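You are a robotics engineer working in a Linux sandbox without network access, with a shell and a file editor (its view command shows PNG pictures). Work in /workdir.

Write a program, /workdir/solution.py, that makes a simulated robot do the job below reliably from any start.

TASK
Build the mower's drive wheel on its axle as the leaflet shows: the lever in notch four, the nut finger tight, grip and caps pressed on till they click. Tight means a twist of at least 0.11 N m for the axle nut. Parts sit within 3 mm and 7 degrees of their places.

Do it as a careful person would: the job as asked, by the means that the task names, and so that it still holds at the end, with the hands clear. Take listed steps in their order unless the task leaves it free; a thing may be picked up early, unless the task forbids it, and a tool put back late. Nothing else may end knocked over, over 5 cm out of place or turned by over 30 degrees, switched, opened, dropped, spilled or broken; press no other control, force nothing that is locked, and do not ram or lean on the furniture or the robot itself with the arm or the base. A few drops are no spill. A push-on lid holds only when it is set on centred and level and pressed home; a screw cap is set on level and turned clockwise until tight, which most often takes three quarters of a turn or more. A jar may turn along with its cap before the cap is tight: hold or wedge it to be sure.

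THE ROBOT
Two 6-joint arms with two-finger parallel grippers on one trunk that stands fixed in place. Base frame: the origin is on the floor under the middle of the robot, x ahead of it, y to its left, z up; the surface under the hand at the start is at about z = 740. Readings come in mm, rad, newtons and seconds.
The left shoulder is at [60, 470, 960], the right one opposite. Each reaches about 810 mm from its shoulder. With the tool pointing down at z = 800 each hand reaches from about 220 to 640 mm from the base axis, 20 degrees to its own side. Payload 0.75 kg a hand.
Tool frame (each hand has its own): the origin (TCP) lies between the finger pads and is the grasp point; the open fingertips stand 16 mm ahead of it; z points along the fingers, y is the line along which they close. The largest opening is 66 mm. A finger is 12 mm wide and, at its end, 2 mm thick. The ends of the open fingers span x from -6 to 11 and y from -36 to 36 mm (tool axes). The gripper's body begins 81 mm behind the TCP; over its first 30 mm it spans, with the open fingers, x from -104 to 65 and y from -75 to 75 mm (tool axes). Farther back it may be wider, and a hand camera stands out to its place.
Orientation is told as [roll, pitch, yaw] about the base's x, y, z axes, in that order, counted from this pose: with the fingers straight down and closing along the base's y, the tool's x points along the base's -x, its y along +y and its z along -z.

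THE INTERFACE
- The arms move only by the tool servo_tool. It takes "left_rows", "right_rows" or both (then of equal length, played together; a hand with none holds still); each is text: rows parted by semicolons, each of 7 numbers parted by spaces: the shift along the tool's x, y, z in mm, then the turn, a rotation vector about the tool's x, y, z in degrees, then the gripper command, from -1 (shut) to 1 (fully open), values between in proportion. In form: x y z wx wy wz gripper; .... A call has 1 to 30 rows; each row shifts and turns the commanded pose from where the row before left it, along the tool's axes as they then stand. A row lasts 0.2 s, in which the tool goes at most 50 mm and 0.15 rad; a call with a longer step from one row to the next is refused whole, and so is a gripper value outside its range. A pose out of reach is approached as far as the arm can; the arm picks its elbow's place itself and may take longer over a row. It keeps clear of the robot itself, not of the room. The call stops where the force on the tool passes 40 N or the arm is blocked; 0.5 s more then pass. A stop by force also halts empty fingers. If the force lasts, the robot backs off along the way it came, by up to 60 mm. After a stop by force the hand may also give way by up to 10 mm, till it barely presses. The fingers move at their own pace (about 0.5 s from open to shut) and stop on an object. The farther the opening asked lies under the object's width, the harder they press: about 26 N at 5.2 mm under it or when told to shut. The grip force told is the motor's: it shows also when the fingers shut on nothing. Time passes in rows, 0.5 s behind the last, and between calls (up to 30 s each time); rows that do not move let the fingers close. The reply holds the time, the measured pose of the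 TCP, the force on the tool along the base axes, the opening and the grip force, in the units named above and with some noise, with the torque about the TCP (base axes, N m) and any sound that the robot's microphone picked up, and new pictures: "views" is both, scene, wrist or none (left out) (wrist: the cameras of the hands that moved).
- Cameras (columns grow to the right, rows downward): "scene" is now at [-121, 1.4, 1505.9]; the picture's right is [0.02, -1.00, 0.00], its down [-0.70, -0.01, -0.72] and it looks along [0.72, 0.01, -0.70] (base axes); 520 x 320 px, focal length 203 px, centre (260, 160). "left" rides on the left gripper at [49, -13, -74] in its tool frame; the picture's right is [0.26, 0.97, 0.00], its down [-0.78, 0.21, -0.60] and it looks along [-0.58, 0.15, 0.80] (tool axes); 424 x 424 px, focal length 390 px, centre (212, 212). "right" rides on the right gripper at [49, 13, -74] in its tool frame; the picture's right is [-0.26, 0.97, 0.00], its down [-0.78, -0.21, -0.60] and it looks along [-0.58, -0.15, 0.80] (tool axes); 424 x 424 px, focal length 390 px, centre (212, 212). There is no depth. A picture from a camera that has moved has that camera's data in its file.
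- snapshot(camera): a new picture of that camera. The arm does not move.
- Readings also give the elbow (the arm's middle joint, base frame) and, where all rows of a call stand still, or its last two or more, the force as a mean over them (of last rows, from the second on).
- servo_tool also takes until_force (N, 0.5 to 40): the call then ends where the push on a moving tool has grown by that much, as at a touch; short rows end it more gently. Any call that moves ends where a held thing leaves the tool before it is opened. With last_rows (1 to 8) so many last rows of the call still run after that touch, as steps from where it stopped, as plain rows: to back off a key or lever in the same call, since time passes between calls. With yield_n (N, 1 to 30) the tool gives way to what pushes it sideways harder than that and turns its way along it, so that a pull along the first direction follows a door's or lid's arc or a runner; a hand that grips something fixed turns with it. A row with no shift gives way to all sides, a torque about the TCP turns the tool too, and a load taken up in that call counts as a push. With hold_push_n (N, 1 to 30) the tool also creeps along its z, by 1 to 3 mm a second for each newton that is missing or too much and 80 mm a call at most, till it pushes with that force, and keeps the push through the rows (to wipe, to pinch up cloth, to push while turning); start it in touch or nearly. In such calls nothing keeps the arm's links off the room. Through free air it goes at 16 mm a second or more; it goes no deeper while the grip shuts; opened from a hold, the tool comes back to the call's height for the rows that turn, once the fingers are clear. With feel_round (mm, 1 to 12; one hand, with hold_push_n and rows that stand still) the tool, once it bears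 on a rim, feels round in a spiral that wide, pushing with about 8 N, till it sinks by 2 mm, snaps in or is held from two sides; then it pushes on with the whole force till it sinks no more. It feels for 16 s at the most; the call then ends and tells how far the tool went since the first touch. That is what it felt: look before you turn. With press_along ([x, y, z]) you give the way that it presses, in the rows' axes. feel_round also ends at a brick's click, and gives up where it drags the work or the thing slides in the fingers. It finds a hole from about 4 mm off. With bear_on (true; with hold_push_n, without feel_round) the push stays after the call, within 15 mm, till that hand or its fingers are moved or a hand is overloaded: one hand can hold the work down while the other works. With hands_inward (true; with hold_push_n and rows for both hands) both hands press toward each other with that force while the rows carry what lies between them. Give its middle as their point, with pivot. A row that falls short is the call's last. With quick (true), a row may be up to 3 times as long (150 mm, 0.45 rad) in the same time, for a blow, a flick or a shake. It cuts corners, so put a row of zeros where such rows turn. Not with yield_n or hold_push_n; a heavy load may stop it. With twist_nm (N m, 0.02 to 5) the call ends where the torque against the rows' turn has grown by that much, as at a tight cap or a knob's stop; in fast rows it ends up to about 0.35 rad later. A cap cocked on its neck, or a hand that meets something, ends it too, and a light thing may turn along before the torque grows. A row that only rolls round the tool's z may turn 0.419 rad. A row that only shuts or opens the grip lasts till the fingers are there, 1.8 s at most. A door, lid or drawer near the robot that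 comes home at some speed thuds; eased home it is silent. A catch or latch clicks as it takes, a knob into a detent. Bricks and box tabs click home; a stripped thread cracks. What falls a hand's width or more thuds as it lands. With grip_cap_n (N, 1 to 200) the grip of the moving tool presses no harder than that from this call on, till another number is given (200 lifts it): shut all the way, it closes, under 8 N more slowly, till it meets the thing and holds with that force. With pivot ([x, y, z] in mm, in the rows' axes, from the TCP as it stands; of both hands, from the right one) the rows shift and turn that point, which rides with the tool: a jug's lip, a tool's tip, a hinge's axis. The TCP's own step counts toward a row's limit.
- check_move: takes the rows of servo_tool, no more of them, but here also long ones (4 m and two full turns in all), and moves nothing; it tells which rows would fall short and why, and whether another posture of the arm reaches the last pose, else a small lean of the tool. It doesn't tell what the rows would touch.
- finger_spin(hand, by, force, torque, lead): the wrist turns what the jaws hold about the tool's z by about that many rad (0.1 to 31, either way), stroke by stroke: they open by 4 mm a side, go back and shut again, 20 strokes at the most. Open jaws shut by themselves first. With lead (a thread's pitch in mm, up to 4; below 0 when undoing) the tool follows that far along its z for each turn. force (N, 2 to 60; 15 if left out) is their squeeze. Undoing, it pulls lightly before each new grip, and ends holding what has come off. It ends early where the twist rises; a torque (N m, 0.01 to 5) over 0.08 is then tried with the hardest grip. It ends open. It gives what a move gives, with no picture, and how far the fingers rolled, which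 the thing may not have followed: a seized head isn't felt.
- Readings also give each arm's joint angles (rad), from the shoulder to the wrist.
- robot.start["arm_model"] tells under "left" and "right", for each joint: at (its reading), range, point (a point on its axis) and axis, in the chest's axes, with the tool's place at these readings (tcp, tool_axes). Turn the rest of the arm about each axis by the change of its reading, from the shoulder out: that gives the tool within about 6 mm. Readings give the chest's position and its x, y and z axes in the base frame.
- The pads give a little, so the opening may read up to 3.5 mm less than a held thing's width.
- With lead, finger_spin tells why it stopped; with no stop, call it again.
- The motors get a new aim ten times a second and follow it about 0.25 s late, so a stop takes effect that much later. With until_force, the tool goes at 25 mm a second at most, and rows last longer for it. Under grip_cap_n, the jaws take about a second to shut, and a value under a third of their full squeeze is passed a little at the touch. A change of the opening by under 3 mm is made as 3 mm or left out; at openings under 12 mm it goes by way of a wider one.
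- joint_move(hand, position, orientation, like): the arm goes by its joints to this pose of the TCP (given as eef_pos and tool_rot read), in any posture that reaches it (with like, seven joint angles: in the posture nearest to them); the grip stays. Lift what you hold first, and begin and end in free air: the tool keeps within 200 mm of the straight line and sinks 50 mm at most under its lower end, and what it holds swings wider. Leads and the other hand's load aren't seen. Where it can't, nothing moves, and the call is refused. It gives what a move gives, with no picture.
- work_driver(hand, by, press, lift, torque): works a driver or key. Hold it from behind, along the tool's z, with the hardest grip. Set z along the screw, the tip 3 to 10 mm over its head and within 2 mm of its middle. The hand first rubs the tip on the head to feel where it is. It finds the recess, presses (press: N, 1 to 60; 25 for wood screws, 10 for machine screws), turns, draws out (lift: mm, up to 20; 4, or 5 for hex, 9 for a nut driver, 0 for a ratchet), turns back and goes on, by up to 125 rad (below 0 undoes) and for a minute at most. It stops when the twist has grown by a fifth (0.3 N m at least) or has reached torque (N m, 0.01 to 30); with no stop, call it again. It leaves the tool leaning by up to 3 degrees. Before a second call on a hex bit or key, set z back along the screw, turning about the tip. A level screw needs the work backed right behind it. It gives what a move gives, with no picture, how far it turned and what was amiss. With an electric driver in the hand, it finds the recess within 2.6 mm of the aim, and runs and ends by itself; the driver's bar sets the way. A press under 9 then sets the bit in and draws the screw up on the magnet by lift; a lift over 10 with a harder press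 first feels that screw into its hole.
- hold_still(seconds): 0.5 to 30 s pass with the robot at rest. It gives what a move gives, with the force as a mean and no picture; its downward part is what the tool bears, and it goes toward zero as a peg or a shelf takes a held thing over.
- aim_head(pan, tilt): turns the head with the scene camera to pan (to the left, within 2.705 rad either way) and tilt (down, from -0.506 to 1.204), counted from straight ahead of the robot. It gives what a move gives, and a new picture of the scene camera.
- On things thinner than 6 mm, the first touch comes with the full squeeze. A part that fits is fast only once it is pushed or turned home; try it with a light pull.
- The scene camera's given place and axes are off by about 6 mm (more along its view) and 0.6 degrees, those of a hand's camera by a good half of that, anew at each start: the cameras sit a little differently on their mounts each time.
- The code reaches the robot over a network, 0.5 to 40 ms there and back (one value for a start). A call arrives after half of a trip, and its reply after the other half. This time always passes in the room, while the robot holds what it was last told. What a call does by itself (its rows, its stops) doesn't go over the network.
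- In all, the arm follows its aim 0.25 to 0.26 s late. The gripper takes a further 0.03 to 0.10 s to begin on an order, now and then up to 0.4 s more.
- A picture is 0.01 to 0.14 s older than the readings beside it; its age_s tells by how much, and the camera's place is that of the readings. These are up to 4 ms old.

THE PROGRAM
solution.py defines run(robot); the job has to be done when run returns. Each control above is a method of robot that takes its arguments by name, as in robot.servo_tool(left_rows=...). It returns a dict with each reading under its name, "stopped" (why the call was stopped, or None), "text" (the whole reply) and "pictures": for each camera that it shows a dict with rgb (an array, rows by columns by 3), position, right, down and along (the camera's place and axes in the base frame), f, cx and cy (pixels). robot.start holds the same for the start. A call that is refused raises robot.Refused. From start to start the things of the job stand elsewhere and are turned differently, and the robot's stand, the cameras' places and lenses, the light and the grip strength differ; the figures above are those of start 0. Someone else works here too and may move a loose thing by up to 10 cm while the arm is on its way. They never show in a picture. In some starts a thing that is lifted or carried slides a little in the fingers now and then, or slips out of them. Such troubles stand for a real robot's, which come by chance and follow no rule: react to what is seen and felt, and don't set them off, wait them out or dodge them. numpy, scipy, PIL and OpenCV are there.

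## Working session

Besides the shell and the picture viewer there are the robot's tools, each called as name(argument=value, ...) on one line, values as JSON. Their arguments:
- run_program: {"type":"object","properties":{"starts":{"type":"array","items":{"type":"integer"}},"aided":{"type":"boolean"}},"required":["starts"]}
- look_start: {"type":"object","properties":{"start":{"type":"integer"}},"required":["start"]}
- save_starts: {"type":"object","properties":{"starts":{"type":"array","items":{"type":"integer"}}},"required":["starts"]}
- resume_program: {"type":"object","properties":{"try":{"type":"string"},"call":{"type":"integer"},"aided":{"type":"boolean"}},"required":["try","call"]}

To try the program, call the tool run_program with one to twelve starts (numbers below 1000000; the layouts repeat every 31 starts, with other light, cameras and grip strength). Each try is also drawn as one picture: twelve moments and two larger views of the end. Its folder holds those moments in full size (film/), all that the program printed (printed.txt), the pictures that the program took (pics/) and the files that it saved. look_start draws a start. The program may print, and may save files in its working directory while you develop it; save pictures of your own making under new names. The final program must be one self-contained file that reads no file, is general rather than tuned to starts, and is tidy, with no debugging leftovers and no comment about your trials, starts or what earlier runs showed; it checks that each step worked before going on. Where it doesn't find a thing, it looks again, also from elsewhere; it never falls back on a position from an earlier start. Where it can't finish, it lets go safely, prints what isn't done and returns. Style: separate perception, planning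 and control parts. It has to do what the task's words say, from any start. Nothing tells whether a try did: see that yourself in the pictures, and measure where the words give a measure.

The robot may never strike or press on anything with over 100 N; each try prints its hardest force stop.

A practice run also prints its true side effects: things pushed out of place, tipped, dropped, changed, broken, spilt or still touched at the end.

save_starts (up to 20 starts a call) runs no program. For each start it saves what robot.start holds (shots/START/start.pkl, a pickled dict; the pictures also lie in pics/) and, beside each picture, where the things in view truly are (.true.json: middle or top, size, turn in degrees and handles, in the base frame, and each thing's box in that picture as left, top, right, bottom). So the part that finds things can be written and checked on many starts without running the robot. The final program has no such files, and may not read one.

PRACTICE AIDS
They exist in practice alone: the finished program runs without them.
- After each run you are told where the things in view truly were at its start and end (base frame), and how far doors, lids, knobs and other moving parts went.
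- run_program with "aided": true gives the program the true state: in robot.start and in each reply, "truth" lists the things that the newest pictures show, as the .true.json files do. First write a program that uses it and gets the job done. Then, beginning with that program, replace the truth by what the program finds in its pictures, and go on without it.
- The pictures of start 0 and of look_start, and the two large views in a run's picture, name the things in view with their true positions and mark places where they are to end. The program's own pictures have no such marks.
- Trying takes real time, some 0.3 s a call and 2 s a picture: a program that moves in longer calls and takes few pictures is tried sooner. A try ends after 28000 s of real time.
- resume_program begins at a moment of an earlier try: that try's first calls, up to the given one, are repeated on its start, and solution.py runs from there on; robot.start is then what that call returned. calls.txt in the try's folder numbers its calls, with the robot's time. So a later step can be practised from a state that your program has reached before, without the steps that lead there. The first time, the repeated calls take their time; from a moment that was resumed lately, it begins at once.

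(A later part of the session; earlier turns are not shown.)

```bash
cd /workdir; wc -l src/*.py dev/*.py solution.py; cat mk.sh; ls runs
```

```text
   112 src/00_head.py
    53 src/05_kin.py
   147 src/10_solids.py
    51 src/12_bulk.py
   184 src/14_things.py
   192 src/20_fit.py
   123 src/25_calib.py
   167 src/30_find.py
   144 src/35_bench.py
   112 src/40_plan.py
   191 src/45_grasp.py
   147 src/50_arm.py
   103 src/60_scout.py
   218 src/70_job.py
    14 dev/an1.py
    14 dev/an2.py
   100 dev/base.py
    21 dev/data9.py
    19 dev/det.py
    32 dev/devtail.py
    32 dev/ds.py
    53 dev/err1.py
    22 dev/err2.py
    34 dev/exp1.py
    44 dev/exp2.py
    13 dev/grid.py
    27 dev/lib.py
    67 dev/mb.py
    24 dev/mb2.py
    71 dev/mb3.py
    39 dev/mb4.py
    17 dev/mbf.py
    75 dev/mbp.py
     1 dev/opt.py
    16 dev/ortho.py
    13 dev/sc.py
    11 dev/st.py
     8 dev/t1.py
     6 dev/t2.py
    23 dev/tri.py
  1977 solution.py
  4717 total
#!/bin/bash
cd /workdir; cat src/*.py > solution.py; for f in "$@"; do cat dev/$f.py >> solution.py; done; python3 -m py_compile solution.py
002_start1
003_start0
004_start0
006_start3
006_start6
007_start17
007_start3
008_start17
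008_start3
009_start17
009_start3
010_start2
010_start7
011_start0
011_start3
```

```bash
cd /workdir; cat src/70_job.py
```

```text
# ====================================================================== control: handling the parts

POKES = np.vstack([(0, 0), (0, 0), arc(1.6, 0, 270, 4), arc(3.0, 45, 345, 6)])


class Hand:
    """An arm while it handles one part."""

    def __init__(self, scout, side, kind):
        self.scout, self.bench, self.rig, self.kind = scout, scout.bench, scout.rig, kind
        self.arm = scout.use(side)
        self.held = None

    @property
    def part_pose(self):
        return self.arm.tool @ self.held

    def widest(self, tool):
        """The widest opening that there is room for at a pose."""
        for opening in (OPENING, 56, 46):
            if opening > self.kind.width + 12 and clearance(tool[None], *hand_points(opening), self.bench.obstacles())[0] > 5:
                return opening
        return min(OPENING, self.kind.width + 12)

    def pick(self, part, move):
        arm, kind = self.arm, self.kind
        hover = shifted(part.pose @ move.frame @ move.grasp, 40 * UP)
        arm.opening = self.widest(hover)
        self.scout.travel(arm, arm.linkage.joints(hover), picture=True)
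        if not self.bench.confirm(part, arm.view(), 22):
            self.bench.remove(part)
            raise Lost(f"the {kind.name} is not where it was", part.middle)
        goal = part.pose @ move.frame @ move.grasp
        tip = np.array([3.15, 0, 16.3])
        lowest = carry(goal, hand_points(kind.width)[0])[:, 2].min()
        goal = shifted(goal, max(0, TABLE + 0.1 - lowest) * UP)
        arm.set_opening(kind.width + 2 * FINGER_GAP)
        for rise in (max(10, min(25, kind.height - kind.low + 5)), 4):
            self.must(arm.slide(shifted(goal, rise * UP), 8))
            note("    pick", rise, offset(arm.tool, goal)[:3])  #D
        self.must(arm.slide(goal, 3))
        arm.line_up(tip, carry(goal, tip), 1.3, carry(goal, tip)[2])
        arm.set_opening(0)
        self.held = inverse(arm.tool) @ part.pose @ move.frame
        note("  shut", kind.name, arm.width, "off", offset(self.held, inverse(move.grasp)) * (1, 1, 1, 57, 57, 57))  #D
        self.held[1, 3] -= carry(self.held, (kind.at, 0, kind.low))[1]
        self.bench.remove(part, taken=self.grips())
        self.check_grip()
        self.must(arm.slide(shifted(arm.tool, 7 * UP), 3, free=False))
        self.must(arm.slide(shifted(arm.tool, 30 * UP), 8, picture=True))
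        self.look()

    def must(self, done):
        if not done:
            if self.held is not None:
                self.check_grip()
            raise Trouble(f"the {self.arm.side} arm was stopped: {self.rig.reading['stopped']}")

    def grips(self):
        return -5 < self.arm.width - self.kind.width < 3.5

    def check_grip(self):
        if not self.grips():
            where, self.held = self.part_pose[:3, 3], None
            raise Lost(f"the {self.kind.name} is not in the fingers, which stand at {self.arm.width:.0f} mm", where)

    def look(self):
        """Sees how the part sits in the fingers now."""
        self.check_grip()
        view = self.arm.view()
        fit = fit_held(view, self.kind, view.tool @ self.held)
        note("  held", round(fit.support, 2), fit.count, self.arm.width, offset(inverse(view.tool) @ fit.pose, self.held) * (1, 1, 1, 57, 57, 57))  #D
        show(view, [(self.kind.shape, fit.pose), (FIXTURE, self.bench.fixture.pose)])  #D
        if fit.support > 0.35:
            self.held = inverse(view.tool) @ fit.pose
        return view

    def bring(self, target, lift):
        """Carries the part to `lift` above the target; returns the target as it is turned to suit the arm."""
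        for _ in range(3):
            turned = best_turn(self.arm.linkage, self.kind, target, self.held, self.bench.obstacles(), lift)
            if turned is None:
                raise Askew(f"the {self.kind.name} sits askew in the fingers")
            before = self.held
            try:
                self.scout.travel(self.arm, self.arm.linkage.joints(shifted(turned, lift * UP) @ inverse(self.held)),
                                  held_points(self.kind, self.held), picture=True)
            finally:
                self.check_grip()
            view = self.look()
            change = offset(self.held, before)
            if norm(change[:3]) < 4 and angle_between(self.held[:3, 2], before[:3, 2]) < 0.07:
                break
        if not self.kind.keyed:
            spin = rotvec(turned[:3, :3].T @ self.part_pose[:3, :3])[2]
            turned = turned @ pose(R=turn_z(spin))
        return turned, view

    def set_down(self, move):
        """Puts the part on the table, to be taken anew."""
        arm = self.arm
        target, _ = self.bring(move.target, 25)
        goal = target @ inverse(self.held)
        self.must(arm.slide(shifted(goal, 5 * UP), 6))
        self.must(arm.slide(shifted(goal, -1.5 * UP), 2.5, free=False))
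        place = self.part_pose
        self.let_go(40)
        T = place @ inverse(move.rest.frame) if move.rest.frame[2, 2] > 0.5 else pose(
            carry(place, (0, 0, self.kind.height / 2)), turn_z(math.atan2(place[1, 2], place[0, 2])))
        part = Part(move.rest, T)
        self.bench.parts.append(part)
        if not self.bench.confirm(part, arm.view(), 22):
            self.bench.remove(part)
            raise Lost(f"the {self.kind.name} is not where it was put", part.middle)

    def let_go(self, rise):
        arm = self.arm
        arm.relax()
        arm.set_opening(self.kind.width + 8)
        self.held = None
        self.must(arm.slide(shifted(arm.tool, rise * UP), 8))
        arm.opening = self.widest(arm.tool)
        arm.play([], 2, picture=True)

    def thread(self, step):
        """Takes the part down its shaft; returns its seat."""
        arm, bench = self.arm, self.bench
        depth = step.entry - step.seat[2, 3]
        seat, view = self.bring(bench.fixture.pose @ bench.seat(step), depth + 18)
        fixture = bench.sight_fixture(view, [(self.kind.shape, view.tool @ self.held)])
        seat = pose(carry(fixture, bench.seat(step)[:3, 3]), seat[:3, :3])
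        for poke in POKES:
            over = shifted(seat, (*poke, depth))
            for rise in (8, 3):
                self.must(arm.slide(shifted(over, rise * UP) @ inverse(self.held), 4))
            arm.line_up(self.held[:3, 3], over[:3, 3], 0.6)
            way = min(depth + 2, 8)
            self.must(arm.slide(shifted(arm.tool, (over[2, 3] - way - self.part_pose[2, 3]) * UP), 2.5, free=False))
            note("  poke", poke, offset(self.part_pose, over) * (1, 1, 1, 57, 57, 57))  #D
            if self.part_pose[2, 3] < over[2, 3] - min(3.5, depth / 2 - 1.5):
                break
            self.must(arm.slide(shifted(arm.tool, 8 * UP), 4, free=False, picture=True))
            self.look()
        else:
            raise Askew(f"the {self.kind.name} does not go onto its shaft")
        end = shifted(seat, step.short * UP)
        self.must(arm.slide(shifted(end, -1.0 * UP) @ inverse(self.held), 4, free=False))
        note("  down", offset(self.part_pose, seat) * (1, 1, 1, 57, 57, 57))  #D
        return seat

    def press_home(self, step, seat):
        arm, clicks = self.arm, self.rig.clicks
        for force in (6, 14, 22, 30):
            if self.rig.clicks > clicks or not step.clicks and self.part_pose[2, 3] < seat[2, 3] + step.short + 0.8:
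                break
            arm.push(carry(self.held, (self.kind.at, 0, 0)), -force * UP)
            note("  push", force, offset(self.part_pose, seat) * (1, 1, 1, 57, 57, 57), self.rig.reading[arm.side + "_contact_force"], self.rig.clicks)  #D

    def fit_on(self, step):
        seat = self.thread(step)
        if step.kind is not NUT:
            self.press_home(step, seat)
        height = self.part_pose[2, 3] - seat[2, 3]
        self.let_go(step.entry - step.seat[2, 3] - height + 15)
        view = self.arm.view()
        bench = self.bench
        fit = fit_built(view, self.kind, seat, step.entry - step.seat[2, 3] + 2, bench.bodies())
        note("  built", self.kind.name, round(fit.support, 2), fit.count, offset(fit.pose, seat) * (1, 1, 1, 57, 57, 57))  #D
        show(view, [(self.kind.shape, fit.pose), (FIXTURE, self.bench.fixture.pose)])  #D
        bench.built[step] = inverse(bench.fixture.pose) @ (fit.pose if fit.support > DOUBTFUL else seat)


class Lost(Trouble):
    """A part has to be looked for, beginning at `near`."""

    def __init__(self, message, near):
        super().__init__(message)
        self.near = np.array([near[0], near[1], TABLE])


class Askew(Trouble):
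    """A held part has to be put down and taken anew."""


# ====================================================================== the job

def build(scout, step):
    bench, linkages = scout.bench, [arm.linkage for arm in scout.rig.arms.values()]
    for _ in range(8):
        parts = [part for part in bench.parts if part.kind is step.kind]
        plans = [(part, next_move(linkages, bench, part, step)) for part in parts]
        plans = [(part, move) for part, move in plans if move]
        if not plans:
            raise Trouble(f"no way to take the {step.kind.name}")
        part, move = min(plans, key=lambda plan: plan[1].cost)
        note(step.kind.name, move.side, "cost", round(move.cost, 1), "lean", np.degrees(math.asin(move.grasp[2, 0])).round(), "via", None if move.rest is None else move.target[:3, 3])  #D
        hand = Hand(scout, move.side, step.kind)
        try:
            hand.pick(part, move)
            if move.rest is None:
                return hand.fit_on(step)
            hand.set_down(move)
        except Lost as lost:
            print(lost)
            hand.arm.set_opening(step.kind.width + 8)
            scout.hunt(near=lost.near)
    raise Trouble(f"the {step.kind.name} is not on")


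def run(robot):
    scout = Scout(Rig(robot))
    scout.find_fixture()
    scout.hunt(scout.calibrate("left") + scout.calibrate("right"))
    for step in STEPS[:LAST]:
        build(scout, step)
    scout.use(None)
```

```bash
cd /workdir; cat src/50_arm.py; cat dev/devtail.py dev/opt.py
```

```text
# ====================================================================== control: the arms

class Trouble(Exception):
    """A step did not work out; the message says what was seen or felt."""


def read_pose(reading, side):
    roll, pitch, yaw = reading[side + "_tool_rot"]
    return pose(reading[side + "_eef_pos"], turn_z(yaw) @ turn_y(pitch) @ turn_x(roll) @ turn_y(math.pi))


class Arm:
    """One arm. Poses are true ones: the readings corrected by the gauge.

    The joints stop short of their aim, so each aim is led by a margin that is learnt for both directions.
    They are also soft, so a force is made by aiming beyond where they stand.
    """

    SLACK = np.array([0.0025, 0.017, 0.006, 0.003, 0.0045, 0.0025])
    STIFFNESS = np.array([43, 265, 227, 10.6, 37, 10.4]) * 1000.0

    def __init__(self, rig, side):
        self.rig, self.side = rig, side
        start = rig.reading
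        self.linkage = Linkage(start["arm_model"][side], np.array(start["chest position"]))
        self.aim = read_pose(start, side)
        self.gauge = Gauge(self.linkage, self.aim, start["pictures"][side])
        self.lead = np.array([-self.SLACK, self.SLACK])
        self.way = np.zeros(6)
        self.opening = OPENING

    @property
    def read_joints(self):
        return self.linkage.joints(read_pose(self.rig.reading, self.side))

    @property
    def joints(self):
        return self.read_joints + self.gauge.trim

    @property
    def tool(self):
        return self.linkage.tool(self.joints)

    @property
    def width(self):
        return float(self.rig.reading[self.side + "_gripper_width"])

    def view(self):
        """What the hand's camera shows now."""
        if self.side not in self.rig.reading.get("pictures", {}):
            self.play([], 1, picture=True)
        return HandView(self.rig.reading["pictures"][self.side], self.gauge, self.read_joints, self.width)

    def play(self, aims, rest=0, picture=False):
        """Sends the aims as rows, then `rest` rows that stand still. True unless the robot stopped the move."""
        steps, last = [], self.aim
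        for aim in aims:
            step = offset(aim, last)
            count = max(1, math.ceil(max(norm(step[:3]) / 48, norm(step[3:]) / 0.145)))
            steps += [nudged(last, step * (i + 1) / count) for i in range(count)]
            last = aim
        steps += [last] * rest
        for first in range(0, len(steps), 30):
            rows = []
            for aim in steps[first:first + 30]:
                step = inverse(self.aim) @ aim
                numbers = np.r_[step[:3, 3], np.degrees(rotvec(step[:3, :3])), 2 * self.opening / OPENING - 1]
                rows.append(" ".join(f"{n:.4f}" for n in numbers))
                self.aim = aim
            options = {"views": "wrist"} if picture and first + 30 >= len(steps) else {}
            if self.rig.call("servo_tool", **{self.side + "_rows": ";".join(rows)}, **options)["stopped"]:
                self.aim, self.way = read_pose(self.rig.reading, self.side), np.zeros(6)
                return False
        return True

    def follow(self, goals, free=True, picture=False):
        """Takes the joints through the goals. In free air the margins are learnt from where they end."""
        start = reached = self.joints
        aims, margin = [], self.linkage.joints(self.aim) - self.read_joints
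        for goal in goals:
            moves = abs(goal - reached) > 0.0009
            self.way = np.where(moves, np.sign(goal - reached), self.way)
            reached = np.where(moves, goal, reached)
            margin = np.where(moves, np.where(self.way > 0, self.lead[1], self.lead[0]), margin)
            aims.append(self.linkage.tool(reached - self.gauge.trim + margin))
        if not self.play(aims, 2 if picture else 1, picture):
            return False
        if free:
            miss = np.clip(reached - self.joints, -0.02, 0.02) * (reached != start)
            self.lead += miss * np.array([np.where(self.way < 0, 0.5, 0.2), np.where(self.way > 0, 0.5, 0.2)])
        return True

    def slide(self, goal, step=12.0, **options):
        return self.follow(straight_line(self.linkage, self.tool, goal, step), **options)

    def line_up(self, point, target, tolerance, height=None):
        """Brings a point of the tool over the target, by the wrist, whose joints move in the finest steps."""
        for _ in range(5):
            place = carry(self.tool, point)
            miss = np.r_[target[:2] - place[:2], 0 if height is None else height - place[2], 0, 0, 0]
            note("    line up", miss[:3])  #D
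            if norm(miss[:2]) < tolerance and abs(miss[2]) < 1.0:
                return True
            rates = self.linkage.rates(self.joints, place)
            care = weights(0.2, 0.2, 1.5 if height is None else 0.3, 0.01, 0.01, 0.01)
            coarse = max(0.0004, 0.0003 * norm(miss) ** 2, 0.002 * abs(miss[2]))
            change = np.linalg.solve(rates.T @ care @ rates + weights(coarse, coarse, coarse, 0.03, 0.03, 0.03),
                                     rates.T @ care @ miss)
            if not self.follow([self.joints + change * 0.5, self.joints + change]):
                break
        return False

    def push(self, point, force, torque=(0, 0, 0), rows=5, rest=2):
        """Leans on what a point of the tool touches, with this force and torque (N mm) beyond the friction."""
        give = self.linkage.rates(self.joints, carry(self.tool, point)).T @ np.r_[force, torque] / self.STIFFNESS
        share = np.clip(give / self.SLACK, -1, 1)
        goal = self.read_joints + give + self.lead.mean(0) + share * (self.lead[1] - self.lead[0]) / 2
        self.way = np.zeros(6)
        return self.play(self.linkage.tool(np.linspace(self.linkage.joints(self.aim), goal, rows + 1)[1:]), rest)

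    def relax(self):
        """Takes all push off the tool, leaving it where it is."""
        for _ in range(2):
            start = self.joints
            self.push((0, 0, 0), (0, 0, 0), rows=3, rest=0)
            if abs(self.joints - start).max() < 0.004:
                break

    def set_opening(self, opening):
        self.opening = float(np.clip(opening, 0, OPENING))
        self.play([], 2)


class Rig:
    """The robot with its newest reading."""

    def __init__(self, robot):
        self.robot, self.reading = robot, robot.start
        self.arms = {side: Arm(self, side) for side in HANDS}
        self.clicks = 0

    def call(self, name, **arguments):
        self.reading = getattr(self.robot, name)(**arguments)
        self.clicks += "click" in self.reading["text"]
        return self.reading


import pickle as _pk, traceback as _tb, os as _os
np.set_printoptions(precision=1,suppress=True,linewidth=200)
LOG=[];LAST=99;_N=[0,0];_OUT=open('notes.txt','w')
def note(*a): print('%4d'%_N[0],*a,file=_OUT,flush=True)
def show(view,things):
    im=cv2.resize((255*(view.rgb[...,::-1]/255.)**.75).astype('u1'),None,fx=1.5,fy=1.5,interpolation=cv2.INTER_CUBIC)
    for (sh,T),col in zip(things,[(255,255,0),(255,0,255),(0,255,0)]):
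        for u,v in view.project(carry(T,visible_edges(view,sh,T,[t for t in things if t[0] is not sh],pitch=5)[0]))*1.5: im[int(v-.5):int(v+1.5),int(u-.5):int(u+1.5)]=col
    im=im[::-1,::-1].copy();cv2.putText(im,str(_N[0]),(5,25),0,.9,(0,255,255),2);_os.makedirs('show',exist_ok=True);_N[1]+=1;cv2.imwrite('show/%04d_%03d.jpg'%tuple(_N),im)
class Spy:
    def __init__(s,robot): s._r=robot;s.start=robot.start;s.Refused=robot.Refused;LOG.append(('start',{},robot.start))
    def __getattr__(s,name):
        f=getattr(s._r,name)
        def g(**kw):
            r=f(**kw);_N[0]+=1;LOG.append((name,kw,{k:v for k,v in r.items() if k!='pictures'}))
            if r['stopped']: note('STOP',r['stopped'])
            for l in r['text'].split('\n'):
                if 'sound' in l or 'click' in l or 'heard' in l: note('SOUND',l)
            return r
        return g
def savelog(): _pk.dump(LOG,open('log.pkl','wb'))
_run=run
_print=print
def print(*a,**k):
    _print(*a,**k)
    if 'file' not in k: note('PRINT',*a)
def run(robot):
    try: _run(Spy(robot))
    except Exception: print(_tb.format_exc()[-900:])
    savelog()
LAST=3
```

```bash
cd /workdir; cat src/00_head.py src/05_kin.py src/14_things.py
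```

```text
"""Builds the mower's drive wheel on its axle, step by step as the leaflet shows.

Units are mm, rad and N. Poses are 4 x 4 matrices. The parts of this file:
geometry, shapes, perception, planning, control, and the job itself.
"""
import math
from dataclasses import dataclass, field
from functools import cache, cached_property, partial

import cv2
import numpy as np
from scipy.linalg import block_diag
from scipy.spatial import ConvexHull, cKDTree

TABLE = 740.0
TURN = 2 * math.pi
UP = np.array([0.0, 0.0, 1.0])
HANDS = ("left", "right")


# ====================================================================== geometry

def norm(v):
    return float(np.linalg.norm(v))


def unit(v):
    v = np.asarray(v, float)
    return v / np.maximum(np.linalg.norm(v, axis=-1, keepdims=True), 1e-12)


def wrap(angle, period=TURN):
    return (angle + period / 2) % period - period / 2


def rotation(vector):
    return cv2.Rodrigues(np.array(vector, float))[0]


def rotvec(R):
    skew = np.array([R[2, 1] - R[1, 2], R[0, 2] - R[2, 0], R[1, 0] - R[0, 1]]) / 2
    sine, cosine = norm(skew), (np.trace(R) - 1) / 2
    if sine < 1e-4 and cosine < 0:
        return cv2.Rodrigues(np.ascontiguousarray(R))[0].ravel()
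    return skew * (math.atan2(sine, cosine) / sine if sine > 1e-12 else 1.0)


def turn_about(axis, angle):
    """Rotations about a coordinate axis, for one angle or an array of them."""
    i, j = (axis + 1) % 3, (axis + 2) % 3
    R = np.zeros(np.shape(angle) + (3, 3))
    R[..., axis, axis] = 1
    R[..., i, i] = R[..., j, j] = np.cos(angle)
    R[..., j, i] = np.sin(angle)
    R[..., i, j] = -R[..., j, i]
    return R


turn_x, turn_y, turn_z = (partial(turn_about, axis) for axis in range(3))


def pose(position=(0, 0, 0), R=np.eye(3)):
    T = np.zeros(np.broadcast_shapes(np.shape(position)[:-1], R.shape[:-2]) + (4, 4))
    T[..., :3, :3], T[..., :3, 3], T[..., 3, 3] = R, position, 1
    return T


def inverse(T):
    return pose(-T[:3, :3].T @ T[:3, 3], T[:3, :3].T)


def carry(T, points):
    shift = T[..., None, :3, 3] if T.ndim > 2 else T[:3, 3]
    return np.asarray(points, float) @ np.swapaxes(T[..., :3, :3], -1, -2) + shift


def nudged(T, step):
    """T shifted by step[:3] and turned about its own origin by step[3:]."""
    return pose(T[:3, 3] + step[:3], rotation(step[3:]) @ T[:3, :3])


def offset(T, origin):
    """The step that takes the pose origin to T."""
    return np.r_[T[:3, 3] - origin[:3, 3], rotvec(T[:3, :3] @ origin[:3, :3].T)]


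def shifted(T, shift):
    return pose(T[..., :3, 3] + shift, T[..., :3, :3])


def heading(T):
    return math.atan2(T[1, 0], T[0, 0])


def angle_between(a, b):
    return math.acos(min(1.0, max(-1.0, float(unit(a) @ unit(b)))))


def swing(a, b):
    """The shortest rotation that takes direction a to direction b."""
    return rotation(unit(np.cross(a, b)) * angle_between(a, b))


def arc(radius, first, last, count, centre=(0, 0)):
    angles = np.radians(np.linspace(first, last, count))
    return np.c_[np.cos(angles), np.sin(angles)] * radius + centre



def grid(*axes):
    """All combinations of the values on some axes, as one flat array per axis."""
    return [values.ravel() for values in np.meshgrid(*axes, indexing="ij")]


def tool_axes(yaw, lean=0.0):
    """Fingers down, closing level; `lean` swings the fingertips toward the heading `yaw`."""
    return turn_z(yaw) @ turn_y(math.pi - lean)


class Linkage:
    """Kinematics of one arm: yaw, two pitch joints and a roll-pitch-roll wrist. Zero points straight up."""

    def __init__(self, model, chest):
        point, at = np.array(model["point"], float), model["at"]
        self.shoulder = np.round(point[1] + chest)
        upper = point[3] - point[1]
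        self.upper, self.fore = norm(upper), norm(point[5] - point[3])
        self.hand = norm(np.array(model["tcp"]) - point[5])
        self.crank = math.atan2(upper[:2] @ unit((point[5] - point[1])[:2]), upper[2]) - at[1]

    def chain(self, q):
        """The tool's pose, and a point on each joint's axis with that axis."""
        q = np.moveaxis(q, -1, 0)
        base = turn_z(q[0])
        fore = base @ turn_y(q[1] + q[2])
        rolled = fore @ turn_z(q[3])
        R = rolled @ turn_y(q[4]) @ turn_z(q[5])
        elbow = self.shoulder + (base @ turn_y(q[1] + self.crank))[..., 2] * self.upper
        wrist = elbow + fore[..., 2] * self.fore
        points = self.shoulder, self.shoulder, elbow, wrist, wrist, wrist
        axes = UP, base[..., 1], base[..., 1], fore[..., 2], rolled[..., 1], R[..., 2]
        return pose(wrist + R[..., 2] * self.hand, R), points, axes

    def tool(self, q):
        return self.chain(q)[0]

    def rates(self, q, point=None):
        """How a point that rides with the tool shifts and turns with each joint."""
        T, points, axes = self.chain(q)
        point = T[:3, 3] if point is None else point
        return np.vstack([np.cross(axes, point - np.array(points)).T, np.transpose(axes)])

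    def joints(self, T, least_bend=0.0):
        """The joint angles for tool poses; beyond reach, those of the arm with the least bend of its elbow."""
        x, y, z = np.moveaxis(T[..., :3, 3] - T[..., :3, 2] * self.hand - self.shoulder, -1, 0)
        out, yaw = np.hypot(x, y), np.arctan2(y, x)
        cosine = (out * out + z * z - self.upper ** 2 - self.fore ** 2) / (2 * self.upper * self.fore)
        bend = np.arccos(np.clip(cosine, -1, math.cos(least_bend)))
        raised = np.arctan2(out, z) - np.arctan2(self.fore * np.sin(bend), self.upper + self.fore * np.cos(bend))
        M = turn_y(-raised - bend) @ turn_z(-yaw) @ T[..., :3, :3]
        return np.stack([yaw, raised - self.crank, bend + self.crank, np.arctan2(M[..., 1, 2], M[..., 0, 2]),
                         np.arccos(np.clip(M[..., 2, 2], -1, 1)), np.arctan2(M[..., 2, 1], -M[..., 2, 0])], -1)

    def bearing(self, point):
        return math.atan2(point[1] - self.shoulder[1], point[0] - self.shoulder[0])


# ====================================================================== the things of the job

# The fixture's frame: origin on the table under the axle, x toward the middle notch.
PLATE_TOP, AXLE_TOP, SHAFT_TOP, SHAFT_X = 16.9, 94.1, 56.5, -42.0
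PLATE = np.vstack([arc(119.8, -33.7, 33.7, 9), arc(14.0, 42.2, 114.5, 6, (78.4, 71.0)),
                   arc(25.9, 114.5, 245.5, 13, (-48.1, 0)), arc(14.0, -114.5, -42.2, 6, (78.4, -71.0))])
FOOT = oblong(-91.9, 52.2, -61.9, 61.9)
PEGS = arc(107.9, -40, 40, 6)
FIXTURE = Shape(
    Slab(PLATE, 13.4, PLATE_TOP), Slab(FOOT, 0, 4.6, underside=False),
    *(Turned([(4.95, PLATE_TOP), (4.95, 23.6), (3.4, 26), (0, 26)], peg) for peg in PEGS),
    Turned([(6.2, PLATE_TOP), (6.2, 77.6), (4.9, 78.8), (4.9, 92.4), (3.65, AXLE_TOP), (0, AXLE_TOP)]),
    Turned([(5.9, PLATE_TOP), (5.9, 49.1), (4.4, 50.5), (4.4, 55.3), (3.5, SHAFT_TOP), (0, SHAFT_TOP)],
           (SHAFT_X, 0), faint=(0,)),
    Turned([(13.7, PLATE_TOP), (13.7, 24.4), (10.5, 24.4), (10.5, PLATE_TOP)], (SHAFT_X, 0), faint=(3,)))
FIXTURE_BULK = [Block(PLATE[::3], PLATE_TOP), Block(FOOT, 9), Round(6.3, AXLE_TOP), Round(6, SHAFT_TOP, (SHAFT_X, 0)),
                Round(13.8, 24.4, (SHAFT_X, 0)), *(Round(5, 26, peg) for peg in PEGS)]
# Beside the fixture stand the leaflet's board and, far to the right, the things of another job.
SURROUNDINGS = [Block(oblong(-230, 230, 275, 450), 275), Block(oblong(620, 1200, -250, 450), 90)]
OWN_STAND = [Block(oblong(-300, 187, -650, 650), 836), Round(65, 1020, (60, 470)), Round(65, 1020, (60, -470))]

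OPENING = 66.0
# Cross sections of a finger in the tool's frame: z, the span of x, and the span of y outside the opening.
FINGER = ((16.3, -1.9, 8.2, 0, 1.8), (-40, -21.6, 19.6, 5.2, 25.7), (-50, -25, 23.5, 6, 27), (-62, -25, 23.5, 7, 27))


def finger_shape(opening):
    return Shape(*(Wedge([(x, side * (opening / 2 + y), z) for z, x0, x1, y0, y1 in FINGER
                          for x in (x0, x1) for y in (y0, y1)]) for side in (-1, 1)))


@dataclass(eq=False)
class Kind:
    """A kind of part. Its frame has the origin in the middle of its underside as built in, and z along its bore."""
    name: str
    shape: Shape
    radius: float
    height: float
    level: float              # the height of the edges that show best from above
    tint: tuple               # least and most red, least and most blue, against the table's colour
    width: float              # across the place where it is held
    low: float                # how far down the fingertips may come
    at: float = 0.0           # where along x it is held
    sides: int = 0            # from how many sides it can be held; 0 for any
    period: float = 0.0       # the least turn about z after which it looks the same; 0 if it is round
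    reversible: bool = False
    bulk: list = None

    def __post_init__(self):
        self.bulk = self.bulk or [Round(self.radius, self.height)]

    @property
    def keyed(self):
        return self.period == TURN


@dataclass(eq=False)
class Rest:
    """A way for a part to lie on the table: `frame` is its pose above a point of the table."""
    kind: Kind
    frame: np.ndarray
    shape: Shape
    level: float
    period: float
    bulk: list
    stays: bool = False       # the bulk is a stand's, which stays when the part is taken


def ring(radius, bore, height, chamfer=0.0):
    top = [(radius, height), (bore, height)]
    if chamfer:
        top = [(radius, height - chamfer), (radius - chamfer, height), (bore + chamfer, height), (bore, height - chamfer)]
    return Shape(Turned([(radius, 0), *top, (bore, 0), (radius, 0)], faint=(len(top) + 2,)))


def teeth(count, flank):
    tooth = np.array([(r, -half) for r, half in flank] + list(flank[::-1]))
    return np.vstack([tooth @ turn_z(TURN * i / count)[:2, :2].T for i in range(count)])


GREY, BRASS = (0.05, 0.45, -0.1, 0.35), (0.2, 0.8, -1.2, -0.2)
LEVER_POST, LEVER_THICKNESS = 133.3, 7.6
LEVER = Kind(
    "height lever",
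    Shape(Slab(np.vstack([arc(14.05, 40, 320, 17), arc(9.05, -90, 90, 9, (133.7, 0))]), 0, LEVER_THICKNESS, [(0, 0, 6.5)]),
          Turned([(4.4, LEVER_THICKNESS), (4.4, 24.9), (3.6, 25.7), (0, 25.7)], (LEVER_POST, 0))),
    143, 26, 7.6, GREY, width=18, low=1.5, at=60, sides=2, period=TURN,
    bulk=[Round(14, 7.6), Block(oblong(0, 143, -9, 9), 7.6), Round(4.5, 26, (LEVER_POST, 0))])
BUSHING = Kind("bronze bushing", ring(9.87, 6.17, 15.9, 0.7), 10, 16, 16, BRASS, width=20, low=8.5, reversible=True)
SHIELD = Kind(
    "dust shield",
    Shape(Slab(arc(57.1, 0, 352.5, 48), 0, 2, [(SHAFT_X, 0, 10.45), (0, 0, 6.55)]),
          Turned([(10.65, 2), (10.65, 14.6), (6.55, 14.6), (6.55, 0)], faint=(3,))),
    57, 15, 2, GREY, width=21.5, low=4.5, period=TURN, bulk=[Round(57, 2), Round(10.8, 15)])
GRIP = Kind(
    "lever grip",
    Shape(Turned([(4.4, 19), (4.4, 1.2), (5.6, 0), (10, 0), (11.05, 1.05), (11.05, 24), (7, 28.2), (0, 28.2)], faint=(0,))),
    11, 28, 26, (0.15, 0.8, -2, -0.1), width=22, low=9)
BEARING = Kind(
    "ball bearing",
    Shape(Turned([(13.8, 0), (13.8, 8.5), (11.9, 8.5), (8.85, 8.5), (6.55, 8.5), (6.55, 0), (13.8, 0)], faint=(6,))),
    14, 8.7, 8.5, (0.35, 0.9, -0.1, 0.3), width=28, low=3.5, reversible=True)
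BRONZE_WASHER = Kind("bronze washer", ring(11.85, 6.45, 2.9), 12, 3, 3, BRASS, width=24, low=-1.5, reversible=True)
SLEEVE = Kind("spacer sleeve", ring(8.4, 6.45, 19.7), 8.5, 20, 20, (0, 0.33, -0.1, 0.3), width=17, low=9, reversible=True)
GEAR = Kind(
    "pinion gear", Shape(Slab(teeth(14, [(11.3, 1.3), (13.85, 1.25), (15.6, 0.45)]), 0, 13.9, [(0, 0, 6.2)])),
    15.7, 14, 14, GREY, width=31, low=4, period=TURN / 14, reversible=True)
PINION_CAP = Kind(
    "pinion cap", Shape(Turned([(4.5, 6), (4.5, 0), (8.5, 0), (8.5, 7.4), (7.85, 8.5), (0, 8.5)], faint=(0,))),
    8.5, 8.4, 8, (-0.6, 0.2, 0.3, 1.2), width=17, low=1.8)
WHEEL = Kind(
    "drive wheel",
    Shape(Turned([(87, 0), (93, 6), (93, 34), (87, 41), (61.5, 41), (58, 41), (58, 33), (18.65, 33), (18.65, 45),
                  (14.1, 45), (14.1, 39), (8.9, 39), (8.9, 0)], faint=(0, 1, 2, 3, 12))),
    94, 46, 41, GREY, width=37.3, low=37, bulk=[Round(94, 42, inner=57), Round(94, 35), Round(18.7, 45.5)])
STEEL_WASHER = Kind("steel washer", ring(10.75, 5.65, 2.25), 11, 2.3, 2, GREY, width=22, low=-1, reversible=True)
NUT = Kind("axle nut", Shape(Slab(arc(9.6, 0, 300, 6), 0, 9.8, [(0, 0, 5.25)])), 9.8, 10, 10, BRASS,
           width=17, low=2.5, sides=6, period=TURN / 6, reversible=True)
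HUB_CAP = Kind(
    "hub cap", Shape(Turned([(19, 30), (19, 0), (22.9, 0), (22.9, 33.6), (19.9, 36.7), (0, 36.7)], faint=(0,))),
    23, 37, 35, (0.7, 3, -0.4, 0.5), width=46, low=17)


@cache
def upright(kind):
    return Rest(kind, np.eye(4), kind.shape, kind.level, kind.period, kind.bulk)


@cache
def on_side(kind):
    frame = pose((-kind.height / 2, 0, kind.radius), turn_y(math.pi / 2))
    bulk = [Block(oblong(-kind.height / 2, kind.height / 2, -kind.radius, kind.radius), 2 * kind.radius)]
    return Rest(kind, frame, Shape(*kind.shape.solids, frame=frame), kind.radius + 2, TURN, bulk)


def on_stand(kind, neck, peg):
    seat = 14.0
    stand = Turned([(16.9, -seat), (16.9, 3.3 - seat), (neck, 3.3 - seat), (neck, 0), (peg, 0), (peg, 3.7),
                    (peg - 1.05, 5), (0, 5)], faint=(4,))
    frame = pose(seat * UP)
    return Rest(kind, frame, Shape(stand, *kind.shape.solids, frame=frame), seat + kind.height, 0.0,
                [Round(17, 3.5), Round(neck, seat + 5)], stays=True)


LAID_OUT = [upright(kind) for kind in (WHEEL, SHIELD, LEVER, HUB_CAP, BEARING, GEAR, BUSHING, SLEEVE, PINION_CAP, NUT)]
LAID_OUT += [on_side(GRIP), on_stand(BRONZE_WASHER, 8.1, 5.65), on_stand(STEEL_WASHER, 7.45, 4.7)]


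def ways_to_lie(kinds):
    """How parts may lie that have been moved or have fallen."""
    rests = [rest for rest in LAID_OUT if rest.kind in kinds]
    rests += [upright(kind) for kind in (GRIP, BRONZE_WASHER, STEEL_WASHER) if kind in kinds]
    return rests + [on_side(kind) for kind in (BUSHING, SLEEVE, HUB_CAP) if kind in kinds]


@dataclass(eq=False)
class Step:
    """One part of the leaflet, with its seat in the fixture's frame."""
    kind: Kind
    seat: np.ndarray
    entry: float              # the height at which its underside meets the top of its shaft
    short: float = 0.0        # how far above its seat the fingers have to let it go
    clicks: bool = False


NOTCH_FOUR = turn_z(math.radians(-16))
STEPS = [
    Step(LEVER, pose((0, 0, PLATE_TOP), NOTCH_FOUR), AXLE_TOP),
    Step(BUSHING, pose((SHAFT_X, 0, PLATE_TOP)), SHAFT_TOP),
    Step(SHIELD, pose((0, 0, 24.5)), AXLE_TOP),
    Step(GRIP, pose(NOTCH_FOUR @ (LEVER_POST, 0, 24.5)), 42.6, clicks=True),
    Step(BEARING, pose((0, 0, 39.2)), AXLE_TOP),
    Step(BRONZE_WASHER, pose((SHAFT_X, 0, 32.9)), SHAFT_TOP),
    Step(SLEEVE, pose((0, 0, 47.9)), AXLE_TOP),
    Step(GEAR, pose((SHAFT_X, 0, 35.9)), SHAFT_TOP),
    Step(PINION_CAP, pose((SHAFT_X, 0, 50.0)), SHAFT_TOP, clicks=True),
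    Step(WHEEL, pose((0, 0, 29.0)), AXLE_TOP),
    Step(BEARING, pose((0, 0, 68.0)), AXLE_TOP, short=3.5),
    Step(STEEL_WASHER, pose((0, 0, 76.7)), AXLE_TOP, short=2.0),
    Step(NUT, pose((0, 0, 79.0)), AXLE_TOP),
    Step(HUB_CAP, pose((0, 0, 63.0)), 75.0, clicks=True),
]
```

```bash
cd /workdir; cat src/35_bench.py src/40_plan.py
```

```text
# ====================================================================== perception: what is where

class Part:
    """A loose part."""

    def __init__(self, rest, T):
        self.kind, self.rest = rest.kind, rest
        self.mark = Mark(pose((*T[:2, 3], TABLE), turn_z(heading(T))))

    @property
    def pose(self):
        return self.mark.pose @ self.rest.frame

    @property
    def middle(self):
        return carry(self.mark.pose, (self.kind.at, 0, self.rest.level))

    @property
    def bulk(self):
        return [bulk.placed(self.mark.pose) for bulk in self.rest.bulk]


class Bench:
    """The fixture with what is built on it, the loose parts, and the stretch of table known to be there."""

    CELL = 20.0

    def __init__(self, gauges, fixture):
        self.survey = Survey(gauges)
        self.fixture = Mark(fixture, weights(15, 15, 0.1, 0.0005, 0.0005, 0.1))
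        self.parts, self.stands, self.built = [], [], {}
        x, y = grid(np.arange(-210, 291, self.CELL), np.arange(-520, 521, self.CELL))
        cells = fixture[:3, 3] + np.c_[x, y, 0 * x]
        self.cells = cells[np.min([bulk.gaps(cells) for bulk in self.obstacles()], axis=0) > 0]
        self.is_table = np.zeros(len(self.cells), bool)

    def obstacles(self, without=None):
        frame = self.fixture.pose
        bulks = OWN_STAND + [bulk.placed(frame) for bulk in FIXTURE_BULK + SURROUNDINGS]
        bulks += [bulk.placed(frame @ T) for step, T in self.built.items() for bulk in step.kind.bulk]
        return bulks + [bulk for part in self.parts + self.stands if part is not without for bulk in part.bulk]

    def assembly(self, without=None):
        """The built parts as bodies that may hide something."""
        return [(step.kind.shape, self.fixture.pose @ T) for step, T in self.built.items() if step is not without]

    def bodies(self, without=None):
        return [(FIXTURE, self.fixture.pose), *self.assembly(),
                *((part.rest.shape, part.mark.pose) for part in self.parts if part is not without
                  and part.kind.height > 30)]

    def missing(self, in_hand=None):
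        kinds = [step.kind for step in STEPS if step not in self.built]
        for kind in [part.kind for part in self.parts] + ([in_hand] if in_hand else []):
            if kind in kinds:
                kinds.remove(kind)
        return kinds

    def seat(self, step):
        """A step's seat in the fixture's frame; the grip goes where the lever has truly come to lie."""
        if step.kind is GRIP:
            return pose((*carry(self.built[STEPS[0]], (LEVER_POST, 0, 0))[:2], step.seat[2, 3]))
        return step.seat

    def sight_fixture(self, view, in_hand):
        """The fixture's pose as this picture has it, which also refines the calibration."""
        fit = fit_edges(view, FIXTURE, self.fixture.pose, weights(0.5, 0.5, 0.3, 0.002, 0.002, 0.003),
                        bodies=self.assembly() + in_hand, reaches=(5, 3, 2, 1.5))
        note("  fixture", round(fit.support, 2), fit.count, offset(fit.pose, self.fixture.pose) * (1, 1, 1, 57, 57, 57))  #D
        return fit.pose if fit.support > 0.5 and fit.count > 60 else self.fixture.pose

    def note_table(self, view):
        self.is_table |= shows_table(view, self.cells)[0] & in_good_sight(view.camera, view, self.cells)

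    def note(self, part, find):
        self.survey.add(find.view, part.mark, find.fit, min(80, 2 * part.kind.radius))

    def admit(self, find, others=()):
        part = Part(find.rest, find.fit.pose)
        self.parts.append(part)
        for other in {find, *others}:
            gap = offset(other.fit.pose, find.fit.pose)
            if other.rest is find.rest and norm(gap[:3]) < 5 and (abs(gap[5]) < 0.1 or not find.rest.period):
                self.note(part, other)
        self.is_table |= np.min([bulk.gaps(self.cells) for bulk in part.bulk], axis=0) < self.CELL
        return part

    def remove(self, part, taken=False):
        self.parts.remove(part)
        if part.rest.stays and taken:
            self.stands.append(part)

    def confirm(self, part, view, reach=8):
        """Whether the picture shows the part where it was; if so, the picture refines its place."""
        find = examine(view, part.rest, part.mark.pose, reach, self.bodies(part))
        if find.score < DOUBTFUL + 0.05:
            return False
        self.note(part, find)
        self.survey.solve()
        return True


def in_good_sight(camera, view, cells):
    """Which cells of the table a camera at this pose shows well, if its fingers stand as in `view`."""
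    local = carry(inverse(camera), cells)
    depth, away = np.maximum(local[:, 2], 1), np.linalg.norm(local, axis=1)
    open_by = sample(view.openness, local[:, :2] / depth[:, None] * view.focal + view.centre)
    return (open_by > 18 * view.focal / depth) & (away < 430) & (camera[2, 3] - TABLE > 0.64 * away)


def fit_held(view, kind, expected, bodies=()):
    """The pose of a part in the fingers; it may have slid, or tipped about the line on which they close."""
    frame = block_diag(*[view.tool[:3, :3]] * 2)
    prior = frame @ weights(1.2, 0.6, 1.2, 0.015, 0.03, 0.015) @ frame.T
    pivot = view.tool @ pose((3, 0, 14))
    own_turn = np.r_[0, 0, 0, expected[:3, 2]]
    if kind.period and not kind.sides:
        prior -= 0.98 * np.outer(prior @ own_turn, prior @ own_turn) / (own_turn @ prior @ own_turn)
    best = fit_edges(view, kind.shape, expected, prior, bodies=bodies, reaches=(8, 5, 3, 2, 1.5))
    if best.support < SURE:
        for tip in np.radians([0, -8, 8, -18, 18, -30, 30]):
            start = seek(view, kind.shape, pivot @ pose(R=turn_y(tip)) @ inverse(pivot) @ expected, 30, bodies)
            fit = fit_edges(view, kind.shape, start, prior / 9, bodies=bodies)
            if fit.support > best.support + 0.04:
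                best = fit
    return best


def fit_built(view, kind, seat, highest, bodies):
    """The pose of a part that is on its shaft, anywhere from its seat up to `highest` above it."""
    prior = weights(0.4, 0.4, 3, 0.01, 0.01, 0.1)
    turns = np.arange(4) * kind.period / 4 if kind.period and not kind.keyed else [0.0]
    best = Fit(seat)
    for rise in np.arange(0, highest + 1, 2.0):
        for turn in turns:
            fit = fit_edges(view, kind.shape, shifted(seat, rise * UP) @ pose(R=turn_z(turn)), prior, bodies=bodies,
                            reaches=(4, 2.5, 1.5))
            if fit.support > best.support + 0.02:
                best = fit
        if best.support > SURE + 0.08:
            break
    return best


# ====================================================================== planning: room and reach

LEAST_BEND = 0.33
JOINT_LOW = np.array([-2.0, -1.2, LEAST_BEND + 0.21, -2.2, 0.3, -2.9])
JOINT_HIGH = np.array([2.0, 1.1, 2.75, 2.2, 2.05, 2.9])
JOINT_ARMS = np.array([600, 600, 500, 330, 330, 300])


def rim_points(x0, x1, y0, y1, z, spacing):
    corners = np.array(oblong(x0, x1, y0, y1), float)
    sides = [np.linspace(a, b, math.ceil(norm(b - a) / spacing), endpoint=False)
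             for a, b in zip(corners, np.roll(corners, -1, 0))]
    return np.c_[np.vstack(sides), np.full(sum(map(len, sides)), z)]


def hand_points(opening):
    """Points on the gripper in the tool's frame, and the room that each is to keep."""
    table = np.array(FINGER + ((-80, -25, 23.5, 7, 42),))[::-1]
    finger = np.vstack([rim_points(*(np.interp(z, table[:, 0], column) for column in table.T[1:]), z, spacing)
                        for z, spacing in ((16.3, 4), (11, 5), (4, 6), (-5, 8), (-16, 10), (-28, 12), (-40, 12),
                                           (-52, 12), (-66, 14), (-80, 14))]) + (0, opening / 2, 0)
    body = [rim_points(-35, 35, -75, 75, z, 16) for z in (-81, -120)]
    body += [rim_points(-104, -60, -24, 24, -81, 15), rim_points(-104, -60, -24, 24, -135, 24),
             rim_points(36, 65, -28, 28, -62, 15), rim_points(36, 65, -28, 28, -92, 28),
             rim_points(-40, 40, -40, 40, -200, 40)]
    points = np.vstack([finger, finger * (1, -1, 1), *body])
    return points, np.interp(-points[:, 2], (-16.3, 0, 40, 80), (0, 1.5, 4, 7))


def clearance(poses, points, room, obstacles):
    """For each pose, the least gap of the points to the table and the obstacles, less the room they keep."""
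    placed = carry(poses, points)
    least = (placed[..., 2] - TABLE - room).min(-1)
    low, high = placed.reshape(-1, 3).min(0) - 30, placed.reshape(-1, 3).max(0) + 30
    for thing in obstacles:
        if thing.top > low[2] and np.all((thing.at > low[:2] - thing.radius) & (thing.at < high[:2] + thing.radius)):
            least = np.minimum(least, (thing.gaps(placed) - room).min(-1))
    return least


def in_reach(q):
    return ((q > JOINT_LOW) & (q < JOINT_HIGH)).all(-1)


def strain(q):
    """How awkward a posture is: a stretched elbow, a straight wrist, joints near their ends."""
    return (np.maximum(0, 0.9 - q[..., 2]) * 3 + np.maximum(0, 0.6 - q[..., 4]) * 3
            + np.maximum(0, abs(q[..., 5]) - 2.2) + 0.15 * abs(q[..., 3]))


def viewpoints(gauge, target, distances, obstacles):
    """Postures whose camera sees the target between the open fingers, and how far off plumb each looks at it."""
    turn, lean, distance = grid(np.radians(np.arange(-150, 151, 15)), np.radians(np.arange(-35, 41, 7.5)), distances)
    R = tool_axes(gauge.linkage.bearing(target) + turn, lean)
    eye = gauge.mount[:3, 3]
    sight = unit((0, 0, 8) - eye)
    poses = pose(target - R @ eye - R @ sight * distance[:, None], R)
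    q = gauge.linkage.joints(poses)
    good = in_reach(q)
    if good.any():
        good[good] = clearance(poses[good], *hand_points(OPENING), obstacles) > 12
    return q[good], np.arccos(-(R @ sight)[good, 2]), distance[good]


def spread_out(postures, first, count):
    """Postures as unlike each other as can be, in an order that keeps the way short."""
    chosen = [first]
    while len(chosen) < count:
        apart = np.linalg.norm((postures[:, None] - np.array(chosen)) * (2, 2, 2, 1, 1.5, 0.7), axis=-1).min(1)
        chosen.append(postures[np.argmax(apart)])
    tour = [chosen.pop(0)]
    while chosen:
        tour.append(chosen.pop(int(np.argmin([abs((q - tour[-1]) * JOINT_ARMS).max() for q in chosen]))))
    return tour


def eased(length, step):
    """Shares of a way, from rest to rest, with no step longer than `step`."""
    count = max(1, math.ceil(length / step))
    speeds = np.minimum(1, (np.minimum(np.arange(count + 2), np.arange(count + 2)[::-1]) + 1) / 2)
    return np.cumsum(speeds) / speeds.sum() if count > 1 else np.array([1.0])


def joint_line(start, goal, step):
    return start + (goal - start) * eased(abs((goal - start) * JOINT_ARMS).max(), step)[:, None]


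def straight_line(linkage, start, goal, step):
    change = offset(goal, start)
    shares = eased(max(norm(change[:3]), norm(change[3:]) * 200), step)
    return linkage.joints(np.array([nudged(start, change * share) for share in shares]), LEAST_BEND)


def route(linkage, start, goal, points, room, obstacles, step=40.0):
    """Joint angles from one posture to another: straight up as far as needed, across, and straight down."""
    ends = linkage.tool(np.array([start, goal]))
    needed = min(14.0, clearance(ends, points, room, obstacles).min() - 2)
    for height in (0, *(TABLE + np.arange(50, 330, 25))):
        rises = np.maximum(0, height - ends[:, 2, 3])
        if height and not rises.any():
            continue
        over = shifted(ends, rises[:, None] * UP)
        across = linkage.joints(over, LEAST_BEND)
        if clearance(linkage.tool(joint_line(*across, 12)), points, room, obstacles).min() > needed:
            break
    legs = [straight_line(linkage, ends[0], over[0], step * 0.6)] if rises[0] > 1 else []
    legs.append(joint_line(*across, step))
    if rises[1] > 1:
        legs.append(straight_line(linkage, over[1], ends[1], step * 0.6))
    return np.vstack(legs)
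```

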